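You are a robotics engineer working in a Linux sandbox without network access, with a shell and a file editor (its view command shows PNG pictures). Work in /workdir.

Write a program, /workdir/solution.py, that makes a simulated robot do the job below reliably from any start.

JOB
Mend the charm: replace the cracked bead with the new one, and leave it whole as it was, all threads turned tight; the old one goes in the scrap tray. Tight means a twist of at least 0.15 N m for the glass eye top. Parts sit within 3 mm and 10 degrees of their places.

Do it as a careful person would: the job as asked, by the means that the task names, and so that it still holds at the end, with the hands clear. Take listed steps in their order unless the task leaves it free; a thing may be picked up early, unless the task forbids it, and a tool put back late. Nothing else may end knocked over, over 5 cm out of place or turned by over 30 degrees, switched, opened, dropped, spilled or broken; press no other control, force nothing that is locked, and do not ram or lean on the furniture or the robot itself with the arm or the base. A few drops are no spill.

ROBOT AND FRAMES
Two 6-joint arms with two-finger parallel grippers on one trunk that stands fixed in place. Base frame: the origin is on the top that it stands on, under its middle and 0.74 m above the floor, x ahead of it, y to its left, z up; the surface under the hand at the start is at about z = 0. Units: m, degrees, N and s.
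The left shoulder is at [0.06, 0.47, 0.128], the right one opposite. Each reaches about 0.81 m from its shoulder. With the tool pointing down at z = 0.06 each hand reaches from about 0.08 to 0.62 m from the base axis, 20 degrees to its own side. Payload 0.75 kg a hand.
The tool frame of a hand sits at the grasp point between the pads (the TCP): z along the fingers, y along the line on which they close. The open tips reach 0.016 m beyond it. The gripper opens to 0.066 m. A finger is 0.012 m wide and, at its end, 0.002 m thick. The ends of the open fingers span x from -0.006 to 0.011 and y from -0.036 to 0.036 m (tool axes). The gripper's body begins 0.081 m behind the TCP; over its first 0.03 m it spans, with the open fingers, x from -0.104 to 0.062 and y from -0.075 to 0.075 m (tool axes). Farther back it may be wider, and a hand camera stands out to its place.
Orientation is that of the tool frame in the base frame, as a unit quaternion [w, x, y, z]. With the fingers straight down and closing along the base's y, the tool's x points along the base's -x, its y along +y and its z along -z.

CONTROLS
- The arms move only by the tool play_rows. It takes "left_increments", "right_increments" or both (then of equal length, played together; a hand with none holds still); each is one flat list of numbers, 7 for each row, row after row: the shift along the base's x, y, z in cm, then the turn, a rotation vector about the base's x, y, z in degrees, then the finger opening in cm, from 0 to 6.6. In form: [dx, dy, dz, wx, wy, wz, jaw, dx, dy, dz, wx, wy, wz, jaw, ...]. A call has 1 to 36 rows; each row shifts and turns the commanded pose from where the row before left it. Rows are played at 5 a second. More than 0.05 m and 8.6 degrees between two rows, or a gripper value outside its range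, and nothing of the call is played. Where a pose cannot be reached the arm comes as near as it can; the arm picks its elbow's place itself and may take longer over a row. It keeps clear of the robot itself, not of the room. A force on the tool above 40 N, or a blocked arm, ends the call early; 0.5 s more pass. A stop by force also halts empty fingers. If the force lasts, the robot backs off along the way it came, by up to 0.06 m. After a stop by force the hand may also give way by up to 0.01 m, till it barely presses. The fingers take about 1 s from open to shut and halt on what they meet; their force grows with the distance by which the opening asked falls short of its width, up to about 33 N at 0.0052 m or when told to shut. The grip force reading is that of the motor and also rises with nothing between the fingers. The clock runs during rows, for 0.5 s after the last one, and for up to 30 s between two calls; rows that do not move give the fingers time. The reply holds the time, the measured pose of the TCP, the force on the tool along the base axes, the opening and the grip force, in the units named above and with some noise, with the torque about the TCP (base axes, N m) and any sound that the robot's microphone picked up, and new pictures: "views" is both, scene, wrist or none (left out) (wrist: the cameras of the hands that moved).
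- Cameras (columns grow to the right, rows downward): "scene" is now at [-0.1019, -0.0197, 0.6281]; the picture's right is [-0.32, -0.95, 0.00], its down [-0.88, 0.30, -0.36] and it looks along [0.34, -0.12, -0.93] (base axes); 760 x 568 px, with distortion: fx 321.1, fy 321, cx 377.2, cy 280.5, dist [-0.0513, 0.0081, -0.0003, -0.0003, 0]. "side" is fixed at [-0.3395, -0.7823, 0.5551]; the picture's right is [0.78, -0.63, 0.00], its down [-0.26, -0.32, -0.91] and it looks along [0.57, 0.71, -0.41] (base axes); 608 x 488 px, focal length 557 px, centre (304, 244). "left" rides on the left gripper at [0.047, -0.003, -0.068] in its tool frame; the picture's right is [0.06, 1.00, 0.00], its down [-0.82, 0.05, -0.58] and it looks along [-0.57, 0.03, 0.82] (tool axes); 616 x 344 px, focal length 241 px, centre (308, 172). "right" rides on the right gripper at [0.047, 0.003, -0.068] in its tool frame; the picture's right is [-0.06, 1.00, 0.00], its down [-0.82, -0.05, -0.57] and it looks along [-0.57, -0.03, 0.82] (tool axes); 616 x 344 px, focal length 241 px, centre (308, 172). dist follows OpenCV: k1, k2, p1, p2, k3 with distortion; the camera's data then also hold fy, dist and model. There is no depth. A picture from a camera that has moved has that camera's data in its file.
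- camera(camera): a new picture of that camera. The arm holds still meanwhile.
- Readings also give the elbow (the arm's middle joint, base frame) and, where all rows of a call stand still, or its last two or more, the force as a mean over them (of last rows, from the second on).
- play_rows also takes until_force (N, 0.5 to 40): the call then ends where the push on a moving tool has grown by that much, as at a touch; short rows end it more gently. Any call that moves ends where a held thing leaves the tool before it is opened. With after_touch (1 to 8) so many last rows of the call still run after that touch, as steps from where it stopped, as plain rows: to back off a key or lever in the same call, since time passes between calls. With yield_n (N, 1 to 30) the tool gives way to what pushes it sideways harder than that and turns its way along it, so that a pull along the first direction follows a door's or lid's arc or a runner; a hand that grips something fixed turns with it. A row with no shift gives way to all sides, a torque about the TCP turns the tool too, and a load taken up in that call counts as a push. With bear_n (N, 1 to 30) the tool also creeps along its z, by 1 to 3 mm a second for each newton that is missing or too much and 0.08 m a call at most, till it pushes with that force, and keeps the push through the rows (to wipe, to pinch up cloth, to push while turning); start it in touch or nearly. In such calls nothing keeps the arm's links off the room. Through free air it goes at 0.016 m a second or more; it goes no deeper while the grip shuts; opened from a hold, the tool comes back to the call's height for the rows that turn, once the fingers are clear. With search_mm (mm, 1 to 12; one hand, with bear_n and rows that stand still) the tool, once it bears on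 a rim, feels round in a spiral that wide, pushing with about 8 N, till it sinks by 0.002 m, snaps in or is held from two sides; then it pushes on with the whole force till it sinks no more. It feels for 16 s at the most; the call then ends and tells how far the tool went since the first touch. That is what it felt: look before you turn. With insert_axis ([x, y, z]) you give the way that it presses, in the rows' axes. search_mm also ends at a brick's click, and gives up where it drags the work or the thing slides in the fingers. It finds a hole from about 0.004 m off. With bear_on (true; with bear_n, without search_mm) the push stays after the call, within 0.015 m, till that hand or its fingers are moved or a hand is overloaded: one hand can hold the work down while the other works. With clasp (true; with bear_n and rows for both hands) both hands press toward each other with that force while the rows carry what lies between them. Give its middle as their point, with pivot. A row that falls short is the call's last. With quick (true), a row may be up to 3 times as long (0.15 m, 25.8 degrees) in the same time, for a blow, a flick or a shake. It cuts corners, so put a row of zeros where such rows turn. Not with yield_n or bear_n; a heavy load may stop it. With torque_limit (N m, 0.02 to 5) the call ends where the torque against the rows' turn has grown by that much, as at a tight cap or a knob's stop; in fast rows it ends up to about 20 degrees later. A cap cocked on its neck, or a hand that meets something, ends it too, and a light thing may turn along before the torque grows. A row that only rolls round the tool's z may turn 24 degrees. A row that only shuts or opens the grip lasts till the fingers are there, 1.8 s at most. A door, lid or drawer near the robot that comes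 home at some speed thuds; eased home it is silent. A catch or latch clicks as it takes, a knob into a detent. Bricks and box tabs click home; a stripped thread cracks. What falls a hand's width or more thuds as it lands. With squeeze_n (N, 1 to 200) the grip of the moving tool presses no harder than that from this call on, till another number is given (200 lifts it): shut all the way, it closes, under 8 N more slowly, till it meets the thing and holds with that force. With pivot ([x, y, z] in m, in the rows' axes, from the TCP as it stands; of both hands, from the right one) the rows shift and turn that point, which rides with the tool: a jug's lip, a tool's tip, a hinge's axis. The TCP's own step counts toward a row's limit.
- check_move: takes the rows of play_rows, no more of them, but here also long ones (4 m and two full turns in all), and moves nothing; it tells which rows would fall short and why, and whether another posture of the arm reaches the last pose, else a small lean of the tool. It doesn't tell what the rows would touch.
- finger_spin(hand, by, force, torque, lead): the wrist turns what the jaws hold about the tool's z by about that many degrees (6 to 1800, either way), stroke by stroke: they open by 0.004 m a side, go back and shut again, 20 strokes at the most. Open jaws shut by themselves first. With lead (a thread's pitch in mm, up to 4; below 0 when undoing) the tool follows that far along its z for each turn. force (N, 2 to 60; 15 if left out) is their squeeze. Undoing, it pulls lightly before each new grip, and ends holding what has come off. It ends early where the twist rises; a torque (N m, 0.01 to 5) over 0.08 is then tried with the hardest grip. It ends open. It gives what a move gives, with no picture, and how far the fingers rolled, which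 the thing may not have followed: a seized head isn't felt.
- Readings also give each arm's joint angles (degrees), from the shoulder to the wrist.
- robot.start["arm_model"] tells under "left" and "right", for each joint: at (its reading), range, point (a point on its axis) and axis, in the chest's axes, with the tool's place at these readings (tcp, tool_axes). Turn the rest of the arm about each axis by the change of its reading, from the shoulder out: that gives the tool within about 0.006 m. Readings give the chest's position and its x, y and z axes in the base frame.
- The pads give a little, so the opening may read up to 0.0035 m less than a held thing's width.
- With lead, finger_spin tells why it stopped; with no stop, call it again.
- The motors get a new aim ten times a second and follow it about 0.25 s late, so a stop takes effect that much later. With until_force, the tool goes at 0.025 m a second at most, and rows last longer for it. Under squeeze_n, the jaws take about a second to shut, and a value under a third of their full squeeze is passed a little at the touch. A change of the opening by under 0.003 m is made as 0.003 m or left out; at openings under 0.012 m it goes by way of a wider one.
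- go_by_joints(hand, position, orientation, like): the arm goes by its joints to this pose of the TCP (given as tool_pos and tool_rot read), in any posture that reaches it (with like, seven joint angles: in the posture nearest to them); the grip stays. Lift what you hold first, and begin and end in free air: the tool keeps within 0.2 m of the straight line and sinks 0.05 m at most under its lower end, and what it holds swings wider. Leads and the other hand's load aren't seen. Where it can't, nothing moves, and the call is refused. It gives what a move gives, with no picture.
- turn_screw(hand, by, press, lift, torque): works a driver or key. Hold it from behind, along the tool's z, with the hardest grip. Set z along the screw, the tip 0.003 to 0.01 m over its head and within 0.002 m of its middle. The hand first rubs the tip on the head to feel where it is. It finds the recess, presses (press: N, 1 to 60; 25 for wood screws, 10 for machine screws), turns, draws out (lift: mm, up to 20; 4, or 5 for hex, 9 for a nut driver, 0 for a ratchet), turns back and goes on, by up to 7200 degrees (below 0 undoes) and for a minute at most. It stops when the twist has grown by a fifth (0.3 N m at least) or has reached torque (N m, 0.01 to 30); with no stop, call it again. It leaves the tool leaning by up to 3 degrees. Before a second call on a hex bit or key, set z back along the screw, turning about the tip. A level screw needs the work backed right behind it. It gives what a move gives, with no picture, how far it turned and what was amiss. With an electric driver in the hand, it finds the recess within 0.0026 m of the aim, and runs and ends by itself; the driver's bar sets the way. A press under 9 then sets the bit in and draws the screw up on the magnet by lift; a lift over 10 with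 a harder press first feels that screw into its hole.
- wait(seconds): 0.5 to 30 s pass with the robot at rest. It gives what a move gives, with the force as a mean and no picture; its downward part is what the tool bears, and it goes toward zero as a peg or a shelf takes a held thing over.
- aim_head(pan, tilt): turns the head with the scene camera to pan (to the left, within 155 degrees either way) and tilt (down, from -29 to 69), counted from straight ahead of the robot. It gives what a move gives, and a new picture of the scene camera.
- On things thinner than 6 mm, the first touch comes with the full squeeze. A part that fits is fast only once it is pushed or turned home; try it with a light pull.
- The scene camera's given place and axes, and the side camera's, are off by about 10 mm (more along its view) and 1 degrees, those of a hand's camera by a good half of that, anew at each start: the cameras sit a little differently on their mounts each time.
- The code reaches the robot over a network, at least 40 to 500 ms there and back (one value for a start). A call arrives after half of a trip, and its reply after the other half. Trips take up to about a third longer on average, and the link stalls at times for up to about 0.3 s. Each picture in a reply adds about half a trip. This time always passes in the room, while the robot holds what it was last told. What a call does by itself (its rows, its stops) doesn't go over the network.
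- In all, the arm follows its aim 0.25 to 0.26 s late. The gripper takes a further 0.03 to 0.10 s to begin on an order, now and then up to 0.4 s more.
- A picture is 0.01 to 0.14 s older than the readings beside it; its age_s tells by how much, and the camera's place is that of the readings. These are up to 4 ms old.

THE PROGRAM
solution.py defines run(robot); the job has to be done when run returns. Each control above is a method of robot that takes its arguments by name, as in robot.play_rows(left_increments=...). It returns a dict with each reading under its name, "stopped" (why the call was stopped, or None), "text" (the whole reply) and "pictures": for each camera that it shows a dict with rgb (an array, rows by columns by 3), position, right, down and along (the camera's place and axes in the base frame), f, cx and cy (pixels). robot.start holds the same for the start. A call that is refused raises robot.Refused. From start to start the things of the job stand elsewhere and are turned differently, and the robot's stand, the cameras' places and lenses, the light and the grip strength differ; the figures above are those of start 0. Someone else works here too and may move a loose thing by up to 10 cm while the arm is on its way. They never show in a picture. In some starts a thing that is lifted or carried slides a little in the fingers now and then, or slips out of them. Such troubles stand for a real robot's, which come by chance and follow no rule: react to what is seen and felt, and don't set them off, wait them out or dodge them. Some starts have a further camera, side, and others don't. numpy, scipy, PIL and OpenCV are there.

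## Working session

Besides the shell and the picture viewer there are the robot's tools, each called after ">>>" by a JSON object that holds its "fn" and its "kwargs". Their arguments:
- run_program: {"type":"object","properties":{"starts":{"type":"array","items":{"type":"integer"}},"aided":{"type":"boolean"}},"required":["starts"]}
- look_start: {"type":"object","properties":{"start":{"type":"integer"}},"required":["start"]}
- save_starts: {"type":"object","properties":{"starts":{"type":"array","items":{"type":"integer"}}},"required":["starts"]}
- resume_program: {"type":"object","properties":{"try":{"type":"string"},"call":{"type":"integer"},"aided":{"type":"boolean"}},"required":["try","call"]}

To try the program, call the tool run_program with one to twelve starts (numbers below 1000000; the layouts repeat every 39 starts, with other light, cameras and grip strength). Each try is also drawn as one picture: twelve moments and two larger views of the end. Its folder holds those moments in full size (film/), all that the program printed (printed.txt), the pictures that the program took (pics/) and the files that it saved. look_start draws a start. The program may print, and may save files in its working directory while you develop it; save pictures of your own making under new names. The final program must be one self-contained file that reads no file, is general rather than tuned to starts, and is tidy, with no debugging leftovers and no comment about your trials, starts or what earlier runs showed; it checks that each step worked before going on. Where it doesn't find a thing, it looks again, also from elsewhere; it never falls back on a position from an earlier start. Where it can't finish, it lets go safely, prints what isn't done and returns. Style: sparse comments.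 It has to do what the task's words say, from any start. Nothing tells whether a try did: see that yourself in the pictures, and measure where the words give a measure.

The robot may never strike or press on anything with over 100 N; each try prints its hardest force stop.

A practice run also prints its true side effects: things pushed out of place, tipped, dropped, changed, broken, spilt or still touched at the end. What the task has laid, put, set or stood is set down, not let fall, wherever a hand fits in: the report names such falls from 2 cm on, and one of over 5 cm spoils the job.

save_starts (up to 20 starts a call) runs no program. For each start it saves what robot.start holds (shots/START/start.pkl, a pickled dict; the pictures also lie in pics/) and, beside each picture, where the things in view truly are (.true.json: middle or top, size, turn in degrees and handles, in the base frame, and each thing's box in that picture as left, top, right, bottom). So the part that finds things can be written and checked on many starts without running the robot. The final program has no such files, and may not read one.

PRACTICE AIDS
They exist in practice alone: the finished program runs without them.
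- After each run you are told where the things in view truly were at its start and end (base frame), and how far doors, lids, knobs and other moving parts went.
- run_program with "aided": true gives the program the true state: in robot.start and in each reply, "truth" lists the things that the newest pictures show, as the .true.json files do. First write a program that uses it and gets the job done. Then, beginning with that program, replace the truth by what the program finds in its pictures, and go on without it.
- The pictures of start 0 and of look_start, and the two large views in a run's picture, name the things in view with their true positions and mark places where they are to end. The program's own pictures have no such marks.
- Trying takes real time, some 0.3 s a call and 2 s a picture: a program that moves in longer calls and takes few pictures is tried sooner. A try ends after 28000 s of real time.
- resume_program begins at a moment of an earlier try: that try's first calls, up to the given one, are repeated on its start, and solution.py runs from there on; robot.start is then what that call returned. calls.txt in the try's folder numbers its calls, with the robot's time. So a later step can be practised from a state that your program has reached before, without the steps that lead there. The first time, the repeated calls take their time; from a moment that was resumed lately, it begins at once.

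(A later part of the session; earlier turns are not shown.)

```bash
cd /workdir/runs; for r in 035_start124 035_start129; do grep "^board\|^tray\|TROUBLE\|^grasp\|^stop\|^grip\|^park\|^set down" $r/log.txt | cut -c1-130; echo; done
```

```text
board [ -47.5 -143.8    0. ] 83.98 0.96
tray [147.5 178.8   0. ] 68.13 1.00
board [ -51.2 -143.8    0. ] 83.98 0.96
tray [143.8 178.8   0. ] 67.73 1.00
park glass eye top right [ 209.8 -136.    45.4] 1.22 0.07
set down glass eye top False 0.72 [-0.9 -1.2  6.1]
grasp carnelian bead right 0.01 0.00
grip carnelian bead 22.80 [ 0.3 -0.5  1.1]
park carnelian bead right [ 118.2 -137.2   25.7] 0.50 0.26
set down carnelian bead False 0.03 [-0.5 -0.7  8.9]
grasp white spacer right 0.01 0.00
grip white spacer 22.80 [1.5 5.  0.4]
park white spacer right [ 165.6 -209.5   16.6] 3.40 0.01
set down white spacer False 2.43 [-1.3 -1.3  7.4]
grasp cracked bead left 0.00 0.00
grip cracked bead 30.40 [-1.   3.2  0. ]
tray [136.2 178.8   0. ] 68.98 0.98
set down cracked bead False 1.24 [-0.4  2.   5.9]
board [ -62.5 -152.5    0. ] 83.98 0.96
grasp new bead right 0.10 0.00
grip new bead 30.40 [ 0.4 -0.8  0.9]
set down new bead False -1.15 [ 0.6 -0.2  6.6]
grasp white spacer right 0.01 0.00
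grip white spacer 22.40 [-0.9 -1.6 -0.5]
set down white spacer False -1.24 [-0.1 -1.4 11.9]
grasp carnelian bead right 0.34 0.00
grip carnelian bead 22.80 [ 0.8 -2.6 -0.1]
set down carnelian bead False -1.35 [ 0.1 -0.3 11.7]
grasp glass eye top right 0.29 0.01
grip glass eye top 42.40 [-1.  -1.7 -0.3]
stop stopped in row 31 (right hand): the torque grew by the amount asked; the commanded pose is now the m [77.2 18.5 74.2 -2.5 85.
tray [136.2 178.8   0. ] 68.59 1.00

board [  16.2 -207.5    0. ] 75.86 1.00
tray [ 45.  158.8   0. ] 92.11 1.00
board [  30.  -216.2    0. ] 75.86 1.00
tray [ 58.7 151.2   0. ] 92.11 1.00
park glass eye top left [210.  149.6  45.2] 0.66 0.01
set down glass eye top False 2.63 [0.4 0.4 4.2]
grasp carnelian bead left 0.01 0.00
grip carnelian bead 22.60 [-0.1  2.7  1.4]
park carnelian bead left [287.3 196.3  25.3] 0.06 0.26
set down carnelian bead False 1.90 [-2.9  2.5 14.2]
grasp white spacer left 0.01 0.00
grip white spacer 22.60 [ 1.6 -1.7  0.3]
park white spacer left [180.3 224.3  18.3] 0.44 0.01
set down white spacer False 1.40 [-0.7  0.9  6. ]
grasp cracked bead left 0.01 0.00
grip cracked bead 30.30 [-1.2  0.2  0.4]
tray [ 58.7 165.    0. ] 90.00 0.97
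set down cracked bead False 1.41 [-0.4  2.8  6.3]
board [  31.2 -196.2    0. ] 76.72 0.96
grasp new bead right 0.22 0.00
grip new bead 30.30 [ 1.  -0.7  3.5]
set down new bead False -1.74 [1.9 2.8 6.2]
grasp white spacer left 0.02 0.00
grip white spacer 22.60 [ 1.2 -2.5  0.8]
set down white spacer False 0.34 [ 0.  -0.4  5.3]
grasp carnelian bead left 0.39 0.00
grip carnelian bead 22.60 [ 1.8 -2.6 -0.3]
set down carnelian bead False -1.39 [ 0.2 -0.8  5. ]
grasp glass eye top left 0.07 0.07
grip glass eye top 42.50 [ 0.5 -0.3  0.5]
stop stopped in row 28 (left hand): the torque grew by the amount asked; the commanded pose is now the me [-73.3  19.3  73.    2.9
tray [ 58.7 165.    0. ] 90.86 1.00
```

```bash
cd /workdir; ls; ls dev; cat conf.json dev/conf.json 2>/dev/null; wc -l dev/p*.py; cat dev/x_drop.py; cat dev/mk.sh
```

```text
dev
dev_bak5
dev_bak6
pics
runs
shots
solution.py
solution_034.py
start0
tools_list.py
build.sh
conf.json
crop.py
d_note.py
d_run.py
e1.py
e2.py
e3.py
e4.py
e5.py
e6.py
e_common.py
final.py
fit0.py
kin.py
looks.py
mk.sh
mont.py
off.py
p1_arm.py
p2_vision.py
p3_room.py
p4_calib.py
p5_scene.py
p6_job.py
p7_run.py
pm.py
st.py
sub.py
t_bore.py
t_carn.py
t_col.py
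t_col2.py
t_common.py
t_crack.py
t_head.py
t_held.py
t_lay.py
t_lie.py
t_lie2.py
t_onrod.py
t_reg.py
t_scene.py
t_see.py
t_shape.py
t_shape2.py
t_sp.py
t_sp2.py
t_top.py
t_tray.py
x0.py
x1.py
x_drop.py
x_probe.py
x_twist.py
x_twist2.py
{"troubles": 12, "leave": 1}
  351 dev/p1_arm.py
  417 dev/p2_vision.py
  110 dev/p3_room.py
   59 dev/p4_calib.py
   80 dev/p5_scene.py
  917 dev/p6_job.py
   17 dev/p7_run.py
   12 dev/pm.py
 1963 total
import json
conf=json.load(open('/workdir/dev/conf.json'))
arm=next(a for a in job.arms if a.held)
pl=job.free_places(arm,arm)[:400]
gap=job.room.gap(pl+0.01*UP,('table',))
at=pl[np.argmax(np.minimum(gap,0.09)-1e-5*np.arange(len(pl)))]+conf['z']*UP
note('DROP at',at/MM)
job.go(arm,Pose(at,downward(arm.bearing(at)+conf.get('yaw',0)*DEG,conf.get('lean',0)*DEG)))
def drop():
    arm.jaw=arm.opening+0.012; arm.play(arm.command[None]); arm.take(robot.wait(seconds=2)); arm.set_jaw(0.0)
job.attempt(drop)
#!/bin/bash
/workdir/dev/build.sh p1_arm.py p2_vision.py p3_room.py p4_calib.py p5_scene.py p6_job.py d_note.py ${1:-d_run.py}
```

```bash
cd /workdir; cat dev/p6_job.py
```

```text
# ---------------------------------------------------------------- the job

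PITCH = 0.8 * MM
THREAD = 4.8 * MM
# How far past whole turns the top goes till it is tight.
WIND_UP = 35 * DEG
# The twist (N m) at which the top counts as seated, and the turn that is added then.
TWIST, FINISH = 0.2, 10 * DEG
# With this push the foot does not turn along on the table.
PRESS = 22
TRAY_FLOOR = 0.004
ROD_REACH, TRAY_REACH = 0.535, 0.56
# The cost of laying a part down again without righting it.
AS_IT_LAY = 6
MOST_STEPS, MOST_TROUBLES = 160, 30
PANS = (0, 50, -50, 140, -140)
YAWS = np.arange(0, 360, 10) * DEG
LEANS = np.array([0, 10, -10, 20, -20, 30, -30, 38, -38, 44, -44, 49, -49]) * DEG
# Where the charm's middle is in the tool's frame (mm), the hand's roll and its least lean (degrees).
CALIBRATION = [((-90, 0, 180), 0, 10), ((-50, 35, 160), 20, 0), ((-20, 0, 158), -60, 0),
               ((-20, 0, 158), 60, 0), ((-50, 0, 152), 0, 0)]


def tilt(axis):
    return angle_between(axis, UP)


def yaw_of(vector):
    return np.arctan2(vector[1], vector[0])


def tip_depth(R, opening):
    """How far below the TCP the fingertips reach."""
    corners = np.vstack([(FINGER[0] + [0, opening / 2, 0]) * [1, side, 1] for side in (1, -1)])
    return -(R[..., 2, :] @ corners.T).min(-1)


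class Job:
    def __init__(self, robot):
        self.robot = robot
        self.arms = [Arm(robot, side) for side in ("left", "right")]
        self.room = Room(self.arms)
        self.parts = self.cracked, self.new, self.spacer, self.carnelian, self.top = make_parts()
        self.rod = [self.cracked, self.spacer, self.carnelian, self.top]
        self.mended = [self.new, self.spacer, self.carnelian, self.top]
        self.new.where = "table"
        self.charm = self.tray = self.board = self.leaflet = self.table = None
        self.head_error = np.zeros(3)
        self.calibrated, self.decoys, self.failed = [], [], []
        self.anchor = self.seated = self.facing = None
        self.surveyed = self.tight = self.checked = False
        self.patience = 3

    # ---- moving

    def update_room(self):
        if self.charm:
            topped = self.top in self.rod or not (self.top.pose or self.top.where == "hand")
            self.room.put("foot", post(self.charm.p, 0.045, 0.02))
            self.room.put("charm", post(self.charm.p, 0.023 if topped else 0.017, 0.2 if topped else ROD_TOP * MM))
        for part in self.parts:
            if part.where in ("table", "tray") and part.pose:
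                self.room.put(part.name, part.pose(part.points[::4]))
            else:
                self.room.remove(part.name)

    def go(self, arm, pose):
        self.update_room()
        for other in self.arms:
            if other is not arm:
                self.go_home(other)
        self.room.travel(arm, pose)

    def go_home(self, arm):
        if norm(arm.pose.p - arm.home.p) > 0.03:
            self.update_room()
            self.room.travel(arm, arm.home)

    def rate(self, arm, p, R, rise, skip=(), opening=None):
        """The cost of tool poses that are reached from this far above or behind; infinite where they can't be."""
        self.update_room()
        ways = [0, UP * rise / 2, UP * rise, -R[:, :, 2] * min(rise, 0.05)]
        q = np.array([arm.solve(p + way, R) for way in ways])
        cost = np.where(arm.slack(q).min(0) > 3 * DEG, 0.1 * np.abs(q[0, :, 5]), np.inf)
        able = np.isfinite(cost)
        if able.any():
            def gap(skip):
                return np.min([self.room.clearance(arm, posture[able], skip, opening, load=False) for posture in q], 0)

            low, room = gap((*skip, "table")), gap((*skip, "table", "board", "tray"))
            cost[able] += np.where((gap(skip) > -0.003) & (room > 0), 0, np.inf)
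            cost[able] += 60 * np.maximum(0.025 - room, 0) + 50 * np.maximum(0.012 - low, 0)
        return cost

    def viewpoint(self, arm, target, spot, roll=0, lean=0):
        """A free tool pose that has the target at this spot (mm) of the tool's frame, or None."""
        self.update_room()
        for swing, farther in [(0, 1), (25, 1), (-25, 1), (0, 1.25), (25, 1.25), (-25, 1.25), (50, 1.25), (-50, 1.25)]:
            toward = arm.bearing(target) + swing * DEG
            for slant in [*range(lean, 51, 10), -15]:
                R = downward(toward - roll * DEG, slant * DEG, toward)
                pose = Pose(target - R @ spot * farther * MM, R)
                q = arm.solve(pose.p, pose.R)
                if arm.slack(q) > 3 * DEG and self.room.clearance(arm, q)[0] > 0.015:
                    return pose
        return None

    def nearest(self, place):
        return min(self.arms, key=lambda arm: arm.distance(place))

    def serves(self, arm, place, reach):
        return arm.distance(place) < reach or arm is self.nearest(place)

    # ---- looking

    def overview(self, pan=0):
        for arm in self.arms:
            self.go_home(arm)
        view = Overview(self.robot.aim_head(pan=pan, tilt=69)["pictures"]["scene"])
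        view.pose = view.pose @ Pose(self.head_error)
        return view

    def views(self):
        """Pictures of the table from ever other places."""
        for pan in PANS:
            yield self.overview(pan)
        for arm in self.arms:
            for ahead in (0.3, 0.15, -0.1):
                target = np.array([ahead, np.sign(arm.shoulder[1]) * 0.15, 0])
                pose = self.viewpoint(arm, target, (-60, 0, 320))
                if pose and not arm.held:
                    self.go(arm, pose)
                    yield arm.look()

    def survey(self):
        """Finds the charm, the tray and what stands in the way."""
        charm = tray = None
        for count, view in enumerate(self.views(), 1):
            if not self.leaflet:
                pose, score = view.leaflet()
                note("leaflet", pose.p, score)
                if score > 1.2:
                    self.leaflet = pose
                    self.room.put("leaflet", pose(LEAFLET))
            if self.leaflet:
                view.cover(self.leaflet(LEAFLET))
            if not self.board:
                self.see_board(view, 0.2)
            tray = tray or self.see_tray(view)
            if not charm:
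                pose, score = view.charm(self.rod)
                note("charm", pose.p, score)
                if score > 0.6:
                    charm = self.charm = pose
                    self.table = view
            if charm and tray and (self.leaflet or count >= len(PANS)):
                self.surveyed = True
                return
        raise Trouble("the tray is not to be seen" if charm else "the charm is not to be seen")

    def see_tray(self, view, near=None):
        pose, score = view.slab("red", TRAY, near)
        note("tray", pose.p / MM, yaw_of(pose.R[:, 0]) / DEG, score)
        if score > 0.5:
            self.tray = pose
            self.room.put("tray inside", pose(TRAY))
            for k, wall in enumerate(WALLS):
                self.room.put(f"tray wall {k}", pose(wall))
        return score > 0.5

    def see_board(self, view, least, near=None):
        pose, score = view.slab("wood", BOARD, near)
        note("board", pose.p / MM, yaw_of(pose.R[:, 0]) / DEG, score)
        if score > least:
            self.board = pose
            for k, piece in enumerate([BOARD, *PEGS]):
                self.room.put(f"board {k}", pose(piece))

    def calibrate_arm(self):
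        """Calibrates the next arm, and with the first one the head's camera, on the charm."""
        arm = min((arm for arm in self.arms if arm not in self.calibrated), key=lambda arm: arm.distance(self.charm.p))
        shots = []
        for spot, roll, lean in CALIBRATION:
            pose = self.viewpoint(arm, self.charm.p + 0.09 * UP, spot, roll, lean)
            if pose:
                self.go(arm, pose)
                shots.append((arm.picture(), arm.read.copy(), arm.opening))
        doubt = 0.004 if self.calibrated else 0.02
        place = calibrate(arm, shots, stack(self.rod), self.charm.p, doubt) if shots else None
        if place is None:
            self.surveyed = False
            self.patience -= len(self.calibrated)
            if not self.patience:
                self.calibrated.append(arm)
            raise Trouble("the hand's camera does not find the charm")
        if not self.calibrated:
            self.head_error += (place - self.charm.p) @ self.table.pose.R
            self.charm, self.leaflet, self.board = Pose(place), None, None
            self.survey()
            self.charm = Pose(place)
        self.calibrated.append(arm)

    def cover_others(self, view, part):
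        spare = part.pose(part.points * 1.7) if part.pose else None
        if self.leaflet:
            view.cover(self.leaflet(PRINTED), spare)
        for _, points in stack(self.rod)[1:]:
            view.cover(self.charm(points), spare)
        for other in self.parts:
            if other is not part and other.where in ("table", "tray") and other.pose:
                for _, points in other.pieces:
                    view.cover(other.pose(points * (1.5 if other.colour == part.colour else 1)), spare)

    def sightings(self, view, part, height=0.014):
        places = [place for place in view.spots(part, height)
                  if -0.35 < place[0] < 0.55 and abs(place[1]) < 0.5 and norm(place[:2]) > 0.05
                  and all(norm(place - decoy) > 0.03 for decoy in self.decoys)]
        return places if part.last is None else sorted(places, key=lambda place: norm(place - part.last) // 0.15)

    def find(self, part):
        """Looks for a part whose place is not known."""
        if part.last is not None and norm((part.last - self.charm.p)[:2]) < 0.05:
            view = self.look_at_charm()
            part.last = None
            if self.shows_on_rod(view, part):
                part.where = "rod"
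                self.rod.append(part)
                return
        for view in self.views():
            self.cover_others(view, part)
            places = self.sightings(view, part)
            note("find", part.name, [place / MM for place in places])
            if places:
                part.pose = part.standing(places[0])
                return
        self.decoys.clear()
        raise Trouble(f"the {part.name} is not to be seen")

    def look_at_charm(self):
        arm = self.nearest(self.charm.p)
        pose = self.viewpoint(arm, self.charm.p + 0.14 * UP, (0, 0, 100))
        if not pose:
            raise Trouble("there is no free view of the charm")
        self.go(arm, pose)
        view = arm.look()
        self.see_charm(view)
        return view

    def shows_on_rod(self, view, part):
        if part.flat:
            return self.fit_top(view)[1] > 0.5
        share = view.likeness(part.pieces, self.charm.shifted(part.seat * UP)).get(part.colour, 0)
        note("on rod?", part.name, share)
        return share > 0.3

    def see(self, view, part):
        """Notes the pose of a loose part, if the hand's picture shows it."""
        def rated(poses, reach, loose=False):
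            for guess in poses:
                upright = tilt(guess.axis) < 5 * DEG and not loose
                guess = Pose(guess.p, align(guess.axis, UP) @ guess.R) if upright and not part.round else guess
                lean = 1e-4 if part.round else 0.02 if upright else 0.25
                rise = 0.002 if upright and not part.round else 0.005
                spread = (0.01, 0.01, rise, lean, lean, 0.25 if part.flat else 1e-4)
                pose, share = view.best_fit(part.details, [guess], reach, spread)
                evidence = view.evidence(part, pose)
                bottom = pose.p[2] - part.extent(pose.R, -UP)
                if evidence > 0.3 and share > 0.5 and -0.014 < bottom < 0.025:
                    moved = norm(pose.p - part.pose.p) > 0.015
                    odd = 0.15 * (not upright) + 0.15 * moved + 8 * max(-0.004 - bottom, 0)
                    yield share + 0.5 * evidence - odd * (not part.round), pose

        def best():
            return max(fits, key=lambda fit: fit[0])

        self.cover_others(view, part)
        fits = [(0, None), *rated([part.pose], 0), *rated([part.pose], 25)]
        for place in self.sightings(view, part, max(part.below, 0.012))[:4] if best()[0] < 1.1 else []:
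            fits += rated(part.resting(place)[0], 20)
        for place in self.sightings(view, part)[:3] if best()[0] < 1.1 else []:
            fits += rated(part.resting(place)[1], 20, True)
        score, pose = best()
        note("  see", part.name, len(fits), score, *([pose.p / MM, pose.axis, tilt(pose.axis) / DEG] if pose else []), tr(self.robot.last, part.name))
        if score > 0.8:
            part.pose = pose
        return score > 0.8

    def see_charm(self, view):
        pieces, upright = stack(self.rod), Pose(self.charm.p)
        for reach in (0, 12, 60):
            guess = view.shift_onto(pieces, upright, reach) if reach else upright
            guess = Pose(np.r_[guess.p[:2], upright.p[2]])
            pose, share = view.fit(pieces, guess, (0.01, 0.01, 0.002, 0.01, 0.01, 1e-4))
            note("  charm", reach, pose.p / MM, pose.axis[:2] / DEG, share)
            if share > 0.6:
                if self.anchor is None or norm(pose.p - self.charm.p) > 0.015:
                    self.anchor = pose.p
                self.charm = pose
                return
        self.surveyed = False
        raise Trouble("the charm is not where it was")

    def see_held(self, arm, view):
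        """Notes how the part sits in the fingers, and hides it in the picture."""
        part, guess = arm.held, view.tool @ arm.hold
        lean = 0.05 if part.flat else 1e-4
        pose, share = view.best_fit(part.details, [guess], 0, (0.003, 0.003, 0.003, lean, lean, lean))
        if share < 0.8:
            lean = 1e-4 if part.round else 0.2
            angles = np.array([0, 7, -7, 15, -15, 30, -30] if part.flat else [0] if part.round else [0, 15, -15]) * DEG
            guesses = [Pose(guess.p, turn(view.tool.R[:, 1] * angle) @ guess.R) for angle in angles]
            slid, better = view.best_fit(part.details, guesses, 30, (0.005, 0.005, 0.005, lean, lean, lean))
            if better > share + 0.1:
                pose, share = slid, better
        bore = view.bore(pose.p) if part.round else None
        if bore is not None:
            pose = Pose(pose.p, align(pose.axis, bore * np.sign(bore @ pose.axis)) @ pose.R)
        elif part.round and tilt(-arm.hold.axis) < 15 * DEG:
            arm.regrip = True
        if share > 0.45:
            arm.hold = view.tool.inverse() @ pose
        note("  held", part.name, arm.hold.p / MM, arm.hold.axis[:2] / DEG, share, arm.opening / MM)
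        for _, points in part.pieces:
            view.cover((view.tool @ arm.hold)(points))

    # ---- gripping and setting down

    def grasps(self, part, pose):
        """Tool axes that grip a part, and how unhandy the part then sits in the fingers."""
< truncated lines 332-593 >
...part.gape)
        rise = ROD_TOP * MM + 0.035 - part.seat - part.grip[2]
        R = self.choose_grasp(arm, part, Pose(self.charm(part.seat * UP)), rise, ("charm",))

        def goal():
            return Pose(self.charm(part.seat * UP) - R @ part.grip, R)

        self.approach(arm, lambda: goal().shifted(rise * UP))
        if not arm.slide(goal(), 5 * MM, until_force=20):
            raise Trouble(f"something is in the way at the {part.name}")
        self.see_charm(arm.look())
        arm.settle(goal(), 0.8 * MM, 2)
        self.grip(arm, part, Pose(self.charm(part.seat * UP)))
        self.rod.remove(part)
        self.draw_off(arm)

    def draw_off(self, arm):
        part = arm.held
        arm.slide(arm.pose.shifted((ROD_TOP * MM + 0.02 + part.below - part.seat) * UP), 4 * MM)
        view = arm.look()
        self.see_held(arm, view)
        self.see_charm(view)

    def approach(self, arm, goal):
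        """Goes to a pose above the charm, which may have been moved meanwhile."""
        for _ in range(4):
            before = self.charm.p
            self.go(arm, goal())
            view = arm.look()
            if arm.held:
                self.see_held(arm, view)
            self.see_charm(view)
            if norm(self.charm.p - before) < 0.008:
                return
        raise Trouble("the charm keeps moving")

    def over_rod(self, arm, seat):
        """Tool axes that hold the part upright on the rod; the top so that it ends up facing as it did."""
        part, level = arm.held, downward(0.0)
        R = align(level @ arm.hold.axis, UP) @ level
        R = turn_z(self.facing + WIND_UP - yaw_of(R @ arm.hold.R[:, 0]) + YAWS) @ R
        rise = ROD_TOP * MM + part.below + 0.025 - seat
        cost = self.rate(arm, self.charm(seat * UP) - R @ arm.hold.p, R, rise, ("charm",), arm.opening + 0.012)
        if not np.isfinite(cost.min()):
            arm.regrip = True
            raise Trouble("the rod is out of reach")
        return R[np.argmin(cost + part.flat * (8 * np.abs(np.sin(YAWS)) - 0.09 * np.cos(YAWS)))]

    def thread(self, arm):
        """Sets the held part on the rod."""
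        part = arm.held
        over = ROD_TOP * MM + part.below
        seat = part.seat + (THREAD if part.flat else 0)
        axes = self.over_rod(arm, seat)

        def goal(height):
            R = align(axes @ arm.hold.axis, UP) @ axes
            return Pose(self.charm(ROD_TOP * MM * UP) + (height - ROD_TOP * MM) * UP - R @ arm.hold.p, R)

        self.approach(arm, lambda: goal(over + 0.025))
        for aside in [0 * UP, *(2 * MM * axes[:, k] * side for k in (0, 1) for side in (1, -1))]:
            for attempt in range(6):
                if arm.regrip or tilt(-arm.hold.axis) > 20 * DEG:
                    raise Trouble(f"the {part.name} has turned in the fingers")
                view = arm.arrive(goal(over + 0.006).shifted(aside))
                self.see_held(arm, view)
                self.see_charm(view)
                miss = goal(over + 0.006).p + aside - arm.pose.p
                note("  miss", miss / MM, rel(arm.reply, part.name))
                if norm(miss[:2]) < (0.6 + 0.1 * attempt) * MM:
                    break
            arm.lower(goal(max(over - 0.013, seat - 0.004)).p[2], goal(over + 0.002).p[2])
            note("lowered", (arm.pose.p - goal(over).p) / MM, arm.force)
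            if arm.pose.p[2] < goal(over - (0.0025 if part.flat else 0.006)).p[2]:
                break
            arm.slide(arm.pose.shifted(0.01 * UP))
        else:
            arm.regrip = True
            raise Trouble(f"the {part.name} does not go on the rod")
        if part.flat:
            arm.held, part.where, part.pose = None, "rod", arm.pose @ arm.hold
            self.rod.append(part)
            note("placed", yaw_of(part.pose.R[:, 0]) / DEG, self.facing / DEG, arm.q[5] / DEG, rel(arm.reply, part.name))
            self.turn_top(arm, max(98 * DEG, min(arm.q[5] + 60 * DEG, 165 * DEG)), 10)
            return
        self.set_down(arm, goal(seat).p[2], "rod")
        self.rod.append(part)
        arm.slide(arm.pose.shifted((ROD_TOP * MM + 0.035 - part.seat - part.grip[2]) * UP), 6 * MM)
        view = arm.look()
        self.see_charm(view)
        note(rel(arm.reply, part.name))
        if not self.shows_on_rod(view, part):
            self.lose_from_rod(part)

    def lose_from_rod(self, part):
        self.rod.remove(part)
        part.lose(self.charm.p)
        self.tight = False
        raise Trouble(f"the {part.name} is not to be seen on the rod")

    # ---- the top

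    def fit_top(self, view):
        """The likeliest pose of the top on the rod, and the share of its outline that fits."""
        def turned(rise, yaw):
            return self.charm @ Pose((top.seat + np.clip(rise, 0, THREAD)) * UP, turn_z(yaw))

        def blueness(pose):
            return np.sum(view.colours["blue"][view.regions(top.details, pose)[0]["blue"]] - 0.15)

        top, guesses = self.top, []
        last = yaw_of(top.pose.R[:, 0]) if top.pose else 0
        for rise in [(top.pose.p - self.charm.p)[2] - top.seat] if top.pose else [0, THREAD]:
            pose = max((turned(rise, last + off * DEG) for off in range(-90, 90, 6)), key=blueness)
            guesses += [turned(rise, last)] + [Pose(pose.p, turn_z(off * DEG) @ pose.R) for off in (0, 10, -10)]
        return view.best_fit(top.details, guesses, 0, (0.002, 0.002, 0.002, 0.01, 0.01, 0.2))

    def see_top(self, view):
        """Notes the poses of the charm and its top, and gives the top's height over its seat."""
        self.see_charm(view)
        self.top.pose, share = self.fit_top(view)
        note("  top", ((self.top.pose.p - self.charm.p)[2] - self.top.seat) / MM, yaw_of(self.top.pose.R[:, 0]) / DEG, share)
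        if share < 0.4:
            self.lose_from_rod(self.top)
        return (self.top.pose.p - self.charm.p)[2] - self.top.seat

    def top_grasp(self, arm, roll):
        """The tool pose that grips the top by its rim, with the wrist rolled about so far."""
        bearing = arm.bearing(self.charm.p)
        now = bearing - yaw_of(self.top.pose.R[:, 1]) if self.top.pose else roll
        R = downward(bearing - (now - roll + np.pi / 2) % np.pi + np.pi / 2 - roll)
        place = self.top.pose.p if self.top.pose else self.charm(self.top.seat * UP)
        return Pose(place - R @ self.top.grip, R)

    def reach_top(self, arm, roll):
        arm.set_jaw(self.top.gape)
        self.top.pose = None
        self.approach(arm, lambda: self.top_grasp(arm, 0).shifted(0.05 * UP))
        self.see_top(arm.look())
        self.go(arm, self.top_grasp(arm, roll).shifted(0.05 * UP))
        self.see_top(arm.look())
        if not arm.slide(self.top_grasp(arm, roll), 5 * MM, until_force=20):
            raise Trouble("something is in the way at the top")

    def grip_top(self, arm, roll):
        """Closes the fingers on the top's rim; gives its height over its seat."""
        rise = self.see_top(arm.look())
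        back = (self.anchor - self.charm.p) * [1, 1, 0]
        arm.settle(self.top_grasp(arm, roll).shifted(unit(back) * min(0.2 * norm(back), 1.5 * MM)), 0.8 * MM, 2)
        arm.set_jaw(0.0)
        if abs(arm.opening + 0.002 - self.top.width) > 0.004:
            raise Trouble("the fingers have missed the top")
        if self.seated is None:
            self.seated, self.facing = rise, yaw_of(self.top.pose.R[:, 0])
        return rise - self.seated

    def turn_top(self, arm, roll, press, **options):
        """Turns the gripped top while pressing on it; True where the twist ended the turn."""
        arm.bear(press)
        before = arm.pose
        f = arm.force
        twisted = not arm.roll_to(roll, **options) and "torque" in arm.stopped
        note("  turned", twisted, arm.q[5] / DEG, f, arm.force, np.array(arm.reply[arm.side + "_ft_torque"]) * 100, rel(arm.reply, self.top.name))
        self.top.pose = Pose(self.top.pose.p, arm.pose.R @ before.R.T @ self.top.pose.R)
        arm.bear(0)
        return twisted

    def unscrew(self):
        arm, rises = self.nearest(self.charm.p), []
        self.reach_top(arm, 82 * DEG)
        for stroke in range(24):
            rises.append(self.grip_top(arm, 82 * DEG))
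            if not stroke and rises[0] > THREAD - PITCH and self.top_is_free(arm):
                return
            seated = rises[-1] < THREAD / 2
            stuck = seated and stroke > 2 and rises[-1] - rises[-4] < PITCH / 2
            self.turn_top(arm, -98 * DEG, PRESS + 5 if stuck else PRESS if seated and not stroke else 10)
            undone = rises[0] + (stroke + 1) * PITCH / 2
            if undone > THREAD + PITCH / 4 and rises[-1] > THREAD - 2 * PITCH:
                if self.top_is_free(arm):
                    return
                rises[0] -= PITCH / 2
            arm.set_jaw(0.056)
            arm.roll_to(82 * DEG)
        raise Trouble("the top does not come off")

    def top_is_free(self, arm):
        """Lifts the top a little and sees whether the charm stays down."""
        top, start, charm = self.top, arm.pose, self.charm
        arm.take_hold(top, top.pose)
        self.rod.remove(top)
        arm.slide(start.shifted(0.012 * UP), 3 * MM)
        view = arm.look()
        self.see_held(arm, view)
        spread = (0.01, 0.01, 0.002, 0.02, 0.02, 1e-4)
        fits = [view.fit(stack(self.rod), charm.shifted(lift * UP), spread) for lift in (0, 0.009)]
        lift = max(fits, key=lambda fit: fit[1])[0].p[2] - charm.p[2]
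        note("lift", lift / MM, [fit[1] for fit in fits], arm.force, rel(arm.reply, top.name))
        if lift < 0.004:
            arm.slide(start.shifted(0.03 * UP), 5 * MM)
            return True
        arm.held, top.where = None, "rod"
        self.rod.append(top)
        arm.slide(start, 2 * MM)
        return False

    def tighten(self):
        """The top is tight where the twist stops it on its seat, facing as it did or as at the stop before."""
        arm = next((arm for arm in self.arms if arm.jaw == 0), self.nearest(self.charm.p))
        if arm.jaw == 0:
            arm.set_jaw(0.056)
            arm.roll_to(-82 * DEG)
        else:
            self.reach_top(arm, -82 * DEG)
        stops = [self.facing + FINISH]
        for stroke in range(22):
            press, step = (PRESS, 6) if self.grip_top(arm, -82 * DEG) < 2 * PITCH or stroke > 8 else (14, 20)
            if self.turn_top(arm, 98 * DEG, press, step=step * DEG, torque_limit=TWIST):
                rise = self.see_top(arm.look()) - self.seated
                stops.append(yaw_of(self.top.pose.R[:, 0]))
                note("seat", rise / MM, np.array(stops) / DEG)
                self.tight = rise < 2 * PITCH and abs(np.sin(stops[-1] - stops[-2])) < np.sin(13 * DEG)
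            if self.tight:
                self.turn_top(arm, arm.q[5] + FINISH, PRESS, step=3 * DEG)
            arm.set_jaw(0.056)
            if self.tight or len(stops) > 4:
                break
            arm.roll_to(-82 * DEG)
        arm.withdraw(0.06 * UP)
        if not self.tight:
            print("The top does not run down its thread; it is set on anew.")
            self.unscrew()

    # ---- the order of work

    def can_thread(self, arm):
        return (self.cracked.where == "tray" and arm.held is self.mended[len(self.rod)]
                and tilt(-arm.hold.axis) < 15 * DEG and not arm.regrip and self.serves(arm, self.charm.p, ROD_REACH))

    def advance(self):
        """Does the next step, whatever state things are in."""
        arm = next((arm for arm in self.arms if arm.held), None)
        lost = next((part for part in self.parts if part.where == "table" and not part.pose), None)
        amiss = self.rod != self.mended[:len(self.rod)] or any(part.retakes > 0 for part in self.rod)
        if not self.surveyed:
            self.survey()
        elif len(self.calibrated) < 2:
            self.calibrate_arm()
        elif arm and arm.held is self.cracked and self.serves(arm, self.tray.p, TRAY_REACH):
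            self.scrap(arm)
        elif arm and self.can_thread(arm):
            self.thread(arm)
        elif arm:
            self.park(arm)
        elif lost:
            self.find(lost)
        elif amiss and self.rod[-1] is self.top:
            self.unscrew()
        elif amiss:
            self.take_off(self.rod[-1])
        elif self.cracked.where != "tray":
            self.pick(self.cracked)
        elif self.rod != self.mended:
            self.pick(self.mended[len(self.rod)])
        elif not self.tight:
            self.tighten()
        else:
            self.check()

    def check(self):
        """Looks whether all is in its place, and takes the hands away."""
        self.see_top(self.look_at_charm())
        arm = self.nearest(self.tray.p)
        pose = self.viewpoint(arm, self.tray.p, (-10, 0, 150))
        if pose:
            self.go(arm, pose)
            view = arm.look()
            self.see_tray(view, self.tray.p)
            self.see_scrap(view)
        for arm in self.arms:
            self.go_home(arm)
        self.checked = True

    def back_off(self):
        """Gets both hands straight up into free air."""
        for arm in self.arms:
            if not arm.held and arm.jaw == 0:
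                arm.set_jaw(arm.gape)
            pose = arm.pose
            if pose.p[2] < 0.22:
                at_rod = self.room.gap(pose.p, [name for name in self.room.solids if name != "charm"]) < 0.03
                clear = 0.22 if self.top in self.rod or arm.held is self.top else 0.195
                arm.withdraw(max(clear - pose.p[2], 0) * UP if at_rod else -0.05 * pose.axis)
            arm.get_in_step()

    def start(self):
        for arm in self.arms:
            arm.get_in_step()
            arm.sweep(arm.solve(np.r_[arm.pose.p[:2], arm.home.p[2]], arm.pose.R))
            arm.sweep(arm.solve(arm.home.p, arm.home.R))

    def leave(self):
        """Sets down what is held and takes the hands away."""
        for arm in self.arms:
            if arm.held:
                self.park(arm)
        for arm in self.arms:
            self.go_home(arm)

    def undone(self):
        items = [f"the {part.name} is not on the rod" for part in self.mended if part not in self.rod]
        items += ["the cracked bead is not in the tray"] * (self.cracked.where != "tray")
        items += ["the top is not tightened"] * (not self.tight)
        return "; ".join(items) or "the last look is missing"

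    def attempt(self, step):
        """Runs a step; where it goes wrong, says why and gets the hands into free air."""
        for action in (step, self.back_off, self.back_off):
            try:
                action()
                return action is step
            except Exception as trouble:
                print(f"Trouble: {trouble}.")
                note("TROUBLE", trouble, "at call", self.robot.n, "" if isinstance(trouble, Trouble) else traceback.format_exc())
        return False
```

```bash
cd /workdir; sed -n 330,595p dev/p6_job.py; cat dev/p7_run.py dev/d_run.py
```

```text
    def grasps(self, part, pose):
        """Tool axes that grip a part, and how unhandy the part then sits in the fingers."""
        if part.flat:
            lines = pose.R @ np.vstack([heading(np.array([0, 25, -25, 45, -45]) * DEG)[:, [0, 2, 1]], [0, 1, 0]]).T
            lines = lines.T[np.abs(lines[2]) < 0.6]
        elif part.round or abs(pose.axis[2]) > 0.9:
            lines = heading(YAWS[YAWS < np.pi])
        else:
            lines = heading(yaw_of(pose.axis) + np.array([0, np.pi / 2]))
        lines = np.vstack([lines, -lines])
        down = unit(lines * lines[:, 2:] - UP)
        R = (np.stack([np.cross(lines, down), lines, down], -1)[:, None] @ turn_y(LEANS)).reshape(-1, 3, 3)
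        skew = angle_between(-R[:, :, 2], pose.axis)
        across = np.abs(R[:, :, 1] @ pose.axis) + part.flat * np.abs(R[:, :, 1] @ pose.R[:, 1])
        if part is self.cracked:
            return R, tilt(-R[:, :, 2])
        return R, 4 * (skew if part.flat else np.minimum(skew, np.pi - skew)) + 3 * across

    def gripping(self, part, pose, R):
        """Where the TCP is to grip a part, with the fingertips clear of what it rests on."""
        p = pose.p - R @ part.grip
        floor = pose.p[2] - part.extent(pose.R, -UP)
        return p + np.maximum(floor + 0.002 + tip_depth(R, part.gape) - p[..., 2], 0)[..., None] * UP

    def rate_grasps(self, arm, part, pose, rise, skip):
        R, cost = self.grasps(part, pose)
        p = self.gripping(part, pose, R) + max(part.extent(pose.R, -UP) - pose.p[2], 0) * UP
        cost = cost + self.rate(arm, p, R, rise, skip, part.gape)
        for tried in self.failed:
            cost += 3 * (norm(p - tried.p) < 0.015) * (np.abs(R[:, :, 1] @ tried.R[:, 1]) > 0.93)
        return p, R, cost

    def choose_grasp(self, arm, part, pose, rise, skip):
        grasp, _ = arm.cheapest(*self.rate_grasps(arm, part, pose, rise, skip))
        note("grasp", part.name, arm.side, _, grasp and tilt(-grasp.axis) / DEG)
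        if not grasp:
            raise Trouble(f"the {part.name} can't be gripped where it is")
        return grasp.R

    def grip(self, arm, part, pose):
        arm.set_jaw(0.0)
        note("grip", part.name, arm.opening / MM, arm.force)
        line = arm.pose.R[:, 1]
        if abs(arm.opening + 0.002 - part.extent(pose.R, line) - part.extent(pose.R, -line)) > 0.005:
            self.failed.append(arm.pose)
            raise Trouble(f"the fingers have missed the {part.name}")
        arm.take_hold(part, pose)
        arm.hold.p[1] = 0
        if arm.hold.axis[2] > 0 and not part.flat:
            arm.hold = arm.hold @ Pose([0, 0, 0], turn_y(np.pi))

    def placings(self, arm):
        """Tool axes for putting the held part down, upright or else askew, and their cost."""
        part, level = arm.held, downward(0.0)
        righting = turn_vector(align(level @ arm.hold.axis, UP))
        options = [(turn(righting) @ level, 0), (arm.taken, AS_IT_LAY)]
        for rest in np.array([15, 30, 45, 60] if part.round else [] if part.flat else [15]) * DEG:
            options.append((turn(righting * max(1 - rest / max(norm(righting), 1e-6), 0)) @ level, 1 + 3 * rest))
        if part is self.cracked:
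            options = [(downward(0.0, lean), abs(lean)) for lean in LEANS]
        return (np.vstack([turn_z(YAWS) @ R for R, _ in options]), np.repeat([cost for _, cost in options], len(YAWS)))

    def resting_at(self, arm, place, R):
        """Where the TCP is when the held part, or else a fingertip, touches down at a place."""
        middle = R @ arm.hold.p
        depth = np.maximum(arm.held.extent(R @ arm.hold.R, -UP) - middle[..., 2], tip_depth(R, arm.opening))
        return place - middle * [1, 1, 0] + depth[..., None] * UP

    def choose_placing(self, arm, place, rise, skip=()):
        R, cost = self.placings(arm)
        p = self.resting_at(arm, place, R)
        cost = cost + self.rate(arm, p, R, rise, skip, arm.opening + 0.012)
        if cost.min() >= AS_IT_LAY:
            for k in np.flatnonzero(np.isfinite(cost)):
                cost[k] += self.rate_grasps(arm, arm.held, Pose(p[k], R[k]) @ arm.hold, 0.05, ())[2].min()
        return arm.cheapest(p, R, cost)

    def set_down(self, arm, height, where):
        """Lowers the held part till it rests, with the TCP at about this height, and lets go."""
        part = arm.held
        reached = arm.lower(height - 0.018, height + 0.007, 1.5 * MM, 4)
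        note("set down", part.name, reached, (arm.pose.p[2] - height) / MM, arm.force)
        if arm.pose.p[2] > height + 0.009:
            self.failed.append(arm.pose)
            raise Trouble(f"something is in the way of the {part.name}")
        arm.bear(0)
        part.where, part.pose, part.retakes, arm.held = where, arm.pose @ arm.hold, 0, None
        arm.set_jaw(arm.opening + (0.008 if where == "tray" else 0.018))

    def free_places(self, arm, taker):
        """Bare places on the table, the handiest first."""
        self.update_room()
        places = grid(np.arange(-0.15, 0.4, 0.015), np.arange(-0.42, 0.43, 0.015))
        gap = self.room.gap(places + 0.01 * UP, ("table",))
        far = np.maximum(arm.distance(places), taker.distance(places))
        cost = (norm(places - self.charm.p) + 5 * np.maximum(0.07 - gap, 0) + 4 * np.maximum(far - 0.5, 0)
                + 2 * np.maximum(0.25 - arm.distance(places), 0) + 3 * np.maximum(places[:, 0] - 0.3, 0)
                + 0.2 * ~self.table.bare(places, 0.04))
        if taker is arm:
            cost += 2 * np.maximum(0.12 - np.abs(places[:, 1]), 0)
        for tried in self.failed:
            cost += norm((places - tried.p)[:, :2]) < 0.05
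        usable = (gap > 0.035) & (far < 0.6) & self.table.bare(places, 0.022)
        return places[usable][np.argsort(cost[usable])]

    def park(self, arm):
        """Stands the held part on the table, where the arm that needs it next can take it."""
        part, options = arm.held, []
        for rank, place in enumerate(self.free_places(arm, self.nearest(self.destination(part)))[:150:5]):
            goal, cost = self.choose_placing(arm, place, 0.05)
            options.append((cost + 0.02 * rank, goal, place))
            if cost < 0.4:
                break
        cost, goal, place = min(options, key=lambda option: option[0], default=(np.inf, None, None))
        note("park", part.name, arm.side, goal and goal.p / MM, goal and tilt(-goal.axis) / DEG, cost)
        if not np.isfinite(cost):
            raise Trouble(f"there is no free place for the {part.name}")
        self.go(arm, goal.shifted(0.04 * UP))
        self.see_held(arm, arm.look())
        goal, cost = self.choose_placing(arm, place, 0.04)
        if not np.isfinite(cost):
            raise Trouble(f"the {part.name} has turned in the fingers")
        if norm(turn_vector(goal.R.T @ arm.pose.R)) > 2 * DEG:
            self.go(arm, goal.shifted(0.04 * UP))
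        self.set_down(arm, goal.p[2], "table")
        part.pose.p[2] = part.extent(part.pose.R, -UP)
        arm.withdraw(-0.05 * arm.pose.axis)
        if not self.see(arm.look(), part):
            part.lose(place)

    def scrap(self, arm):
        """Lays the cracked bead in the tray."""
        self.go(arm, self.viewpoint(arm, self.tray.p, (-35, 0, 130)) or self.over_tray(arm).shifted(0.09 * UP))
        for _ in range(3):
            before, view = self.tray.p, arm.look()
            self.see_held(arm, view)
            if not self.see_tray(view, before):
                self.surveyed = False
                break
            goal = self.over_tray(arm)
            self.go(arm, goal.shifted(0.06 * UP))
            if norm(self.tray.p - before) < 0.015:
                self.set_down(arm, goal.p[2], "tray")
                arm.withdraw(0.07 * UP)
                self.see_scrap(arm.look())
                return
        raise Trouble("the tray is not where it was")

    def see_scrap(self, view):
        if not (self.see(view, self.cracked) and self.in_tray(self.cracked.pose.p)):
            self.cracked.lose(self.tray.p)
            raise Trouble("the cracked bead is not to be seen in the tray")

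    def over_tray(self, arm):
        goal, cost = self.choose_placing(arm, self.tray.p + TRAY_FLOOR * UP, 0.07, ("tray inside",))
        if not np.isfinite(cost):
            raise Trouble("the tray is out of reach")
        return goal

    def in_tray(self, place):
        return np.all(np.abs(self.tray.inverse()(place)[:2]) < TRAY.max(0)[:2] - 0.005)

    def find_bore(self, arm, bead):
        """Looks at a bead from several sides till its bore shows."""
        missed = 0
        for roll, lean in [(0, 0), (90, 0), (-90, 0), (165, 0), (0, 30), (45, 10), (-45, 10), (135, 0), (-135, 0)]:
            pose = self.viewpoint(arm, bead.pose.p, (-5, 0, 70), roll, lean)
            if pose:
                self.go(arm, pose)
                view = arm.look()
                missed = 0 if self.see(view, bead) else missed + 1
                if missed > 1:
                    return False
                bore = None if missed else view.bore(bead.pose.p)
                note("bore", roll, lean, None if bore is None else (bore, tilt(bore) / DEG))
                if bore is not None:
                    bead.pose = Pose(bead.pose.p, align(UP, bore) if tilt(bore) > 18 * DEG else None)
                    return True
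        bead.pose = Pose(bead.pose.p, turn_z(arm.bearing(bead.pose.p)) @ turn([90 * DEG, 0, 0]))
        return True

    def inspect(self, arm, part):
        """Looks from above at a loose part and at what lies beside it."""
        guess = part.pose.p
        for height, roll in ((120, 0), (200, 0), (150, 90), (150, -90)):
            pose = self.viewpoint(arm, guess, (-10, 0, height), roll)
            if pose:
                self.go(arm, pose)
                view = arm.look()
                if self.see(view, part):
                    if norm(self.tray.p - part.pose.p) < 0.11:
                        self.see_tray(view, self.tray.p)
                    if not self.board or norm(self.board.p - part.pose.p) < 0.17:
                        self.see_board(view, 0.6, (self.board or part.pose).p)
                    return
        self.decoys.append(guess)
        part.pose = None
        raise Trouble(f"the {part.name} is not where it was")

    def destination(self, part):
        return self.tray.p if part is self.cracked else self.charm.p

    def arm_for(self, part, place):
        """The arm that is to take a part: one that can also deliver it, if there is one."""
        def stretch(arm):
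            return max(arm.distance(place) - (part.where == "table") * 0.03, arm.distance(self.destination(part)))

        arm = min(self.arms, key=stretch)
        return arm if stretch(arm) < ROD_REACH and arm.distance(place) < 0.565 else self.nearest(place)

    def pick(self, part):
        """Takes a part from the table."""
        arm = self.arm_for(part, part.pose.p)
        if arm.jaw != part.gape:
            arm.set_jaw(part.gape)
        self.inspect(arm, part)
        if part is self.cracked and self.in_tray(part.pose.p):
            part.retakes -= 1
            if part.retakes < 0:
                part.where = "tray"
                return
        if part is self.new and not self.find_bore(arm, part):
            raise Trouble(f"the {part.name} is not where it was")
        skip = (part.name, "tray inside") if self.in_tray(part.pose.p) else (part.name,)
        R, cracks = self.choose_grasp(arm, part, part.pose, 0.05, skip), []

        def goal(needed):
            before, view = part.pose, arm.look()
            if (not self.see(view, part) and needed) or norm(part.pose.p - before.p) > 0.008:
                self.failed.append(Pose(self.gripping(part, before, R), R))
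                raise Trouble(f"the {part.name} has moved")
            if part.round:
                part.pose = Pose(part.pose.p, before.R)
                cracks.append(view.cracks(part.pose.p))
            return Pose(self.gripping(part, part.pose, R), R)

        self.go(arm, Pose(self.gripping(part, part.pose, R) - 0.05 * R[:, 2], R))
        grasp = goal(True)
        if not arm.slide(grasp, 5 * MM, until_force=20):
            self.failed.append(grasp)
            raise Trouble(f"something is in the way at the {part.name}")
        arm.settle(goal(False), 0.8 * MM, 2)
        if part.round:
            self.tell_beads(part, cracks)
        self.grip(arm, part, part.pose)
        arm.withdraw(0.05 * UP)
        self.see_held(arm, arm.look())

    def tell_beads(self, bead, cracks):
        """Makes sure that a teal bead is the one it is taken for."""
        other = self.new if bead is self.cracked else self.cracked
        note("cracks", bead.name, np.array(cracks) * 100)
        if other.where != "rod" and (max(cracks) < 0.007 if bead is self.cracked else min(cracks) > 0.02):
            other.where, other.pose = "table", bead.pose
            bead.lose(None)
            raise Trouble(f"this is the {other.name}")

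    # ---- the rod

    def take_off(self, part):
        """Draws the uppermost bead off the rod."""
        arm = self.arm_for(part, self.charm.p)
        part.retakes -= 1
        arm.set_jaw(part.gape)
        rise = ROD_TOP * MM + 0.035 - part.seat - part.grip[2]
        R = self.choose_grasp(arm, part, Pose(self.charm(part.seat * UP)), rise, ("charm",))


def run(robot):
    job = Job(robot)
    job.attempt(job.start)
    troubles = 0
    for _ in range(MOST_STEPS):
        troubles += not job.attempt(job.advance)
        if job.checked or troubles > MOST_TROUBLES:
            break
    if job.checked:
        print("The charm is mended, and the cracked bead lies in the scrap tray.")
        return
    for _ in range(4):
        if job.attempt(job.leave):
            break
    print(f"Not done: {job.undone()}.")


import os, traceback, json
def run(robot):
    import sys, types
    sys.modules[Job.__module__] = types.SimpleNamespace(**globals()); sys.modules[Job.__module__].__name__ = Job.__module__
    conf = json.load(open('/workdir/dev/conf.json'))
    if conf.get('state'):
        job = pickle.load(open(conf['state'], 'rb'))
        robot = job.robot = Counted(robot, job.robot)
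        for a in job.arms: a.robot = robot
        for p, n in zip(job.parts, make_parts()):
            for k, v in n.__dict__.items():
                if k not in ('where', 'pose', 'last') or not hasattr(p, k): setattr(p, k, v)
        for k, v in Job(types.SimpleNamespace(start=pickle.load(open('/workdir/shots/0/start.pkl', 'rb')))).__dict__.items():
            if not hasattr(job, k): setattr(job, k, v)
        if conf.get('exec'): exec(open(conf['exec']).read(), dict(globals(), job=job, robot=robot))
    else:
        robot = Counted(robot)
        job = Job(robot)
        job.start()
    troubles = 0
    for step in range(conf.get('steps', 80)):
        if job.checked: break
        note('== call', robot.n, 'clock', robot.clock, [(p.name[:4], p.where) for p in job.parts if p.where != 'rod'])
        try: pickle.dump(job, open('state_%d.pkl' % robot.n, 'wb'))
        except Exception as e: print('no pickle', e)
        troubles += not job.attempt(job.advance)
        if troubles > conf.get('troubles', 0): break
    if not job.checked and conf.get('leave'):
        for _ in range(4):
            if job.attempt(job.leave): break
        print(job.undone())
    print('END checked', job.checked, 'troubles', troubles, 'clock', robot.clock, 'calls', robot.n)
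```

```bash
cd /workdir; ls runs | tail -20; grep "^==" runs/035_start129/log.txt | head -60; ls runs/035_start129
```

```text
028_start47
029_start47
030_start47
031_start47
032_start47
033_start47
034_start124
034_start126
034_start128
034_start129
034_start130
034_start131
034_start133
034_start135
034_start136
034_start140
034_start143
034_start144
035_start124
035_start129
== call 6 clock 7.10 [('new ', 'table')]
== call 7 clock 8.30 [('new ', 'table')]
== call 19 clock 35.40 [('new ', 'table')]
== call 29 clock 56.90 [('new ', 'table')]
== call 31 clock 63.90 [('new ', 'table')]
== call 149 clock 224.50 [('new ', 'table'), ('glas', 'hand')]
== call 165 clock 243.00 [('new ', 'table'), ('glas', 'table')]
== call 176 clock 257.50 [('new ', 'table'), ('carn', 'hand'), ('glas', 'table')]
== call 192 clock 276.50 [('new ', 'table'), ('carn', 'table'), ('glas', 'table')]
== call 205 clock 296.60 [('new ', 'table'), ('whit', 'hand'), ('carn', 'table'), ('glas', 'table')]
== call 219 clock 312.20 [('new ', 'table'), ('whit', 'table'), ('carn', 'table'), ('glas', 'table')]
== call 231 clock 332.10 [('crac', 'hand'), ('new ', 'table'), ('whit', 'table'), ('carn', 'table'), ('glas', 'table')]
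== call 245 clock 351.80 [('crac', 'tray'), ('new ', 'table'), ('whit', 'table'), ('carn', 'table'), ('glas', 'table')]
== call 263 clock 380.80 [('crac', 'tray'), ('new ', 'hand'), ('whit', 'table'), ('carn', 'table'), ('glas', 'table')]
== call 296 clock 419.30 [('crac', 'tray'), ('whit', 'table'), ('carn', 'table'), ('glas', 'table')]
== call 311 clock 443.70 [('crac', 'tray'), ('whit', 'hand'), ('carn', 'table'), ('glas', 'table')]
== call 339 clock 473.70 [('crac', 'tray'), ('carn', 'table'), ('glas', 'table')]
== call 355 clock 495.10 [('crac', 'tray'), ('carn', 'hand'), ('glas', 'table')]
== call 385 clock 528.30 [('crac', 'tray'), ('glas', 'table')]
== call 399 clock 545.80 [('crac', 'tray'), ('glas', 'hand')]
== call 418 clock 566.40 [('crac', 'tray')]
== call 531 clock 739.00 [('crac', 'tray')]
calls.txt
film
film.png
log.txt
looks.pkl
pics
printed.txt
solution.py
state_149.pkl
state_165.pkl
state_176.pkl
state_19.pkl
state_192.pkl
state_205.pkl
state_219.pkl
state_231.pkl
state_245.pkl
state_263.pkl
state_29.pkl
state_296.pkl
state_31.pkl
state_311.pkl
state_339.pkl
state_355.pkl
state_385.pkl
state_399.pkl
state_418.pkl
state_531.pkl
state_6.pkl
state_7.pkl
```

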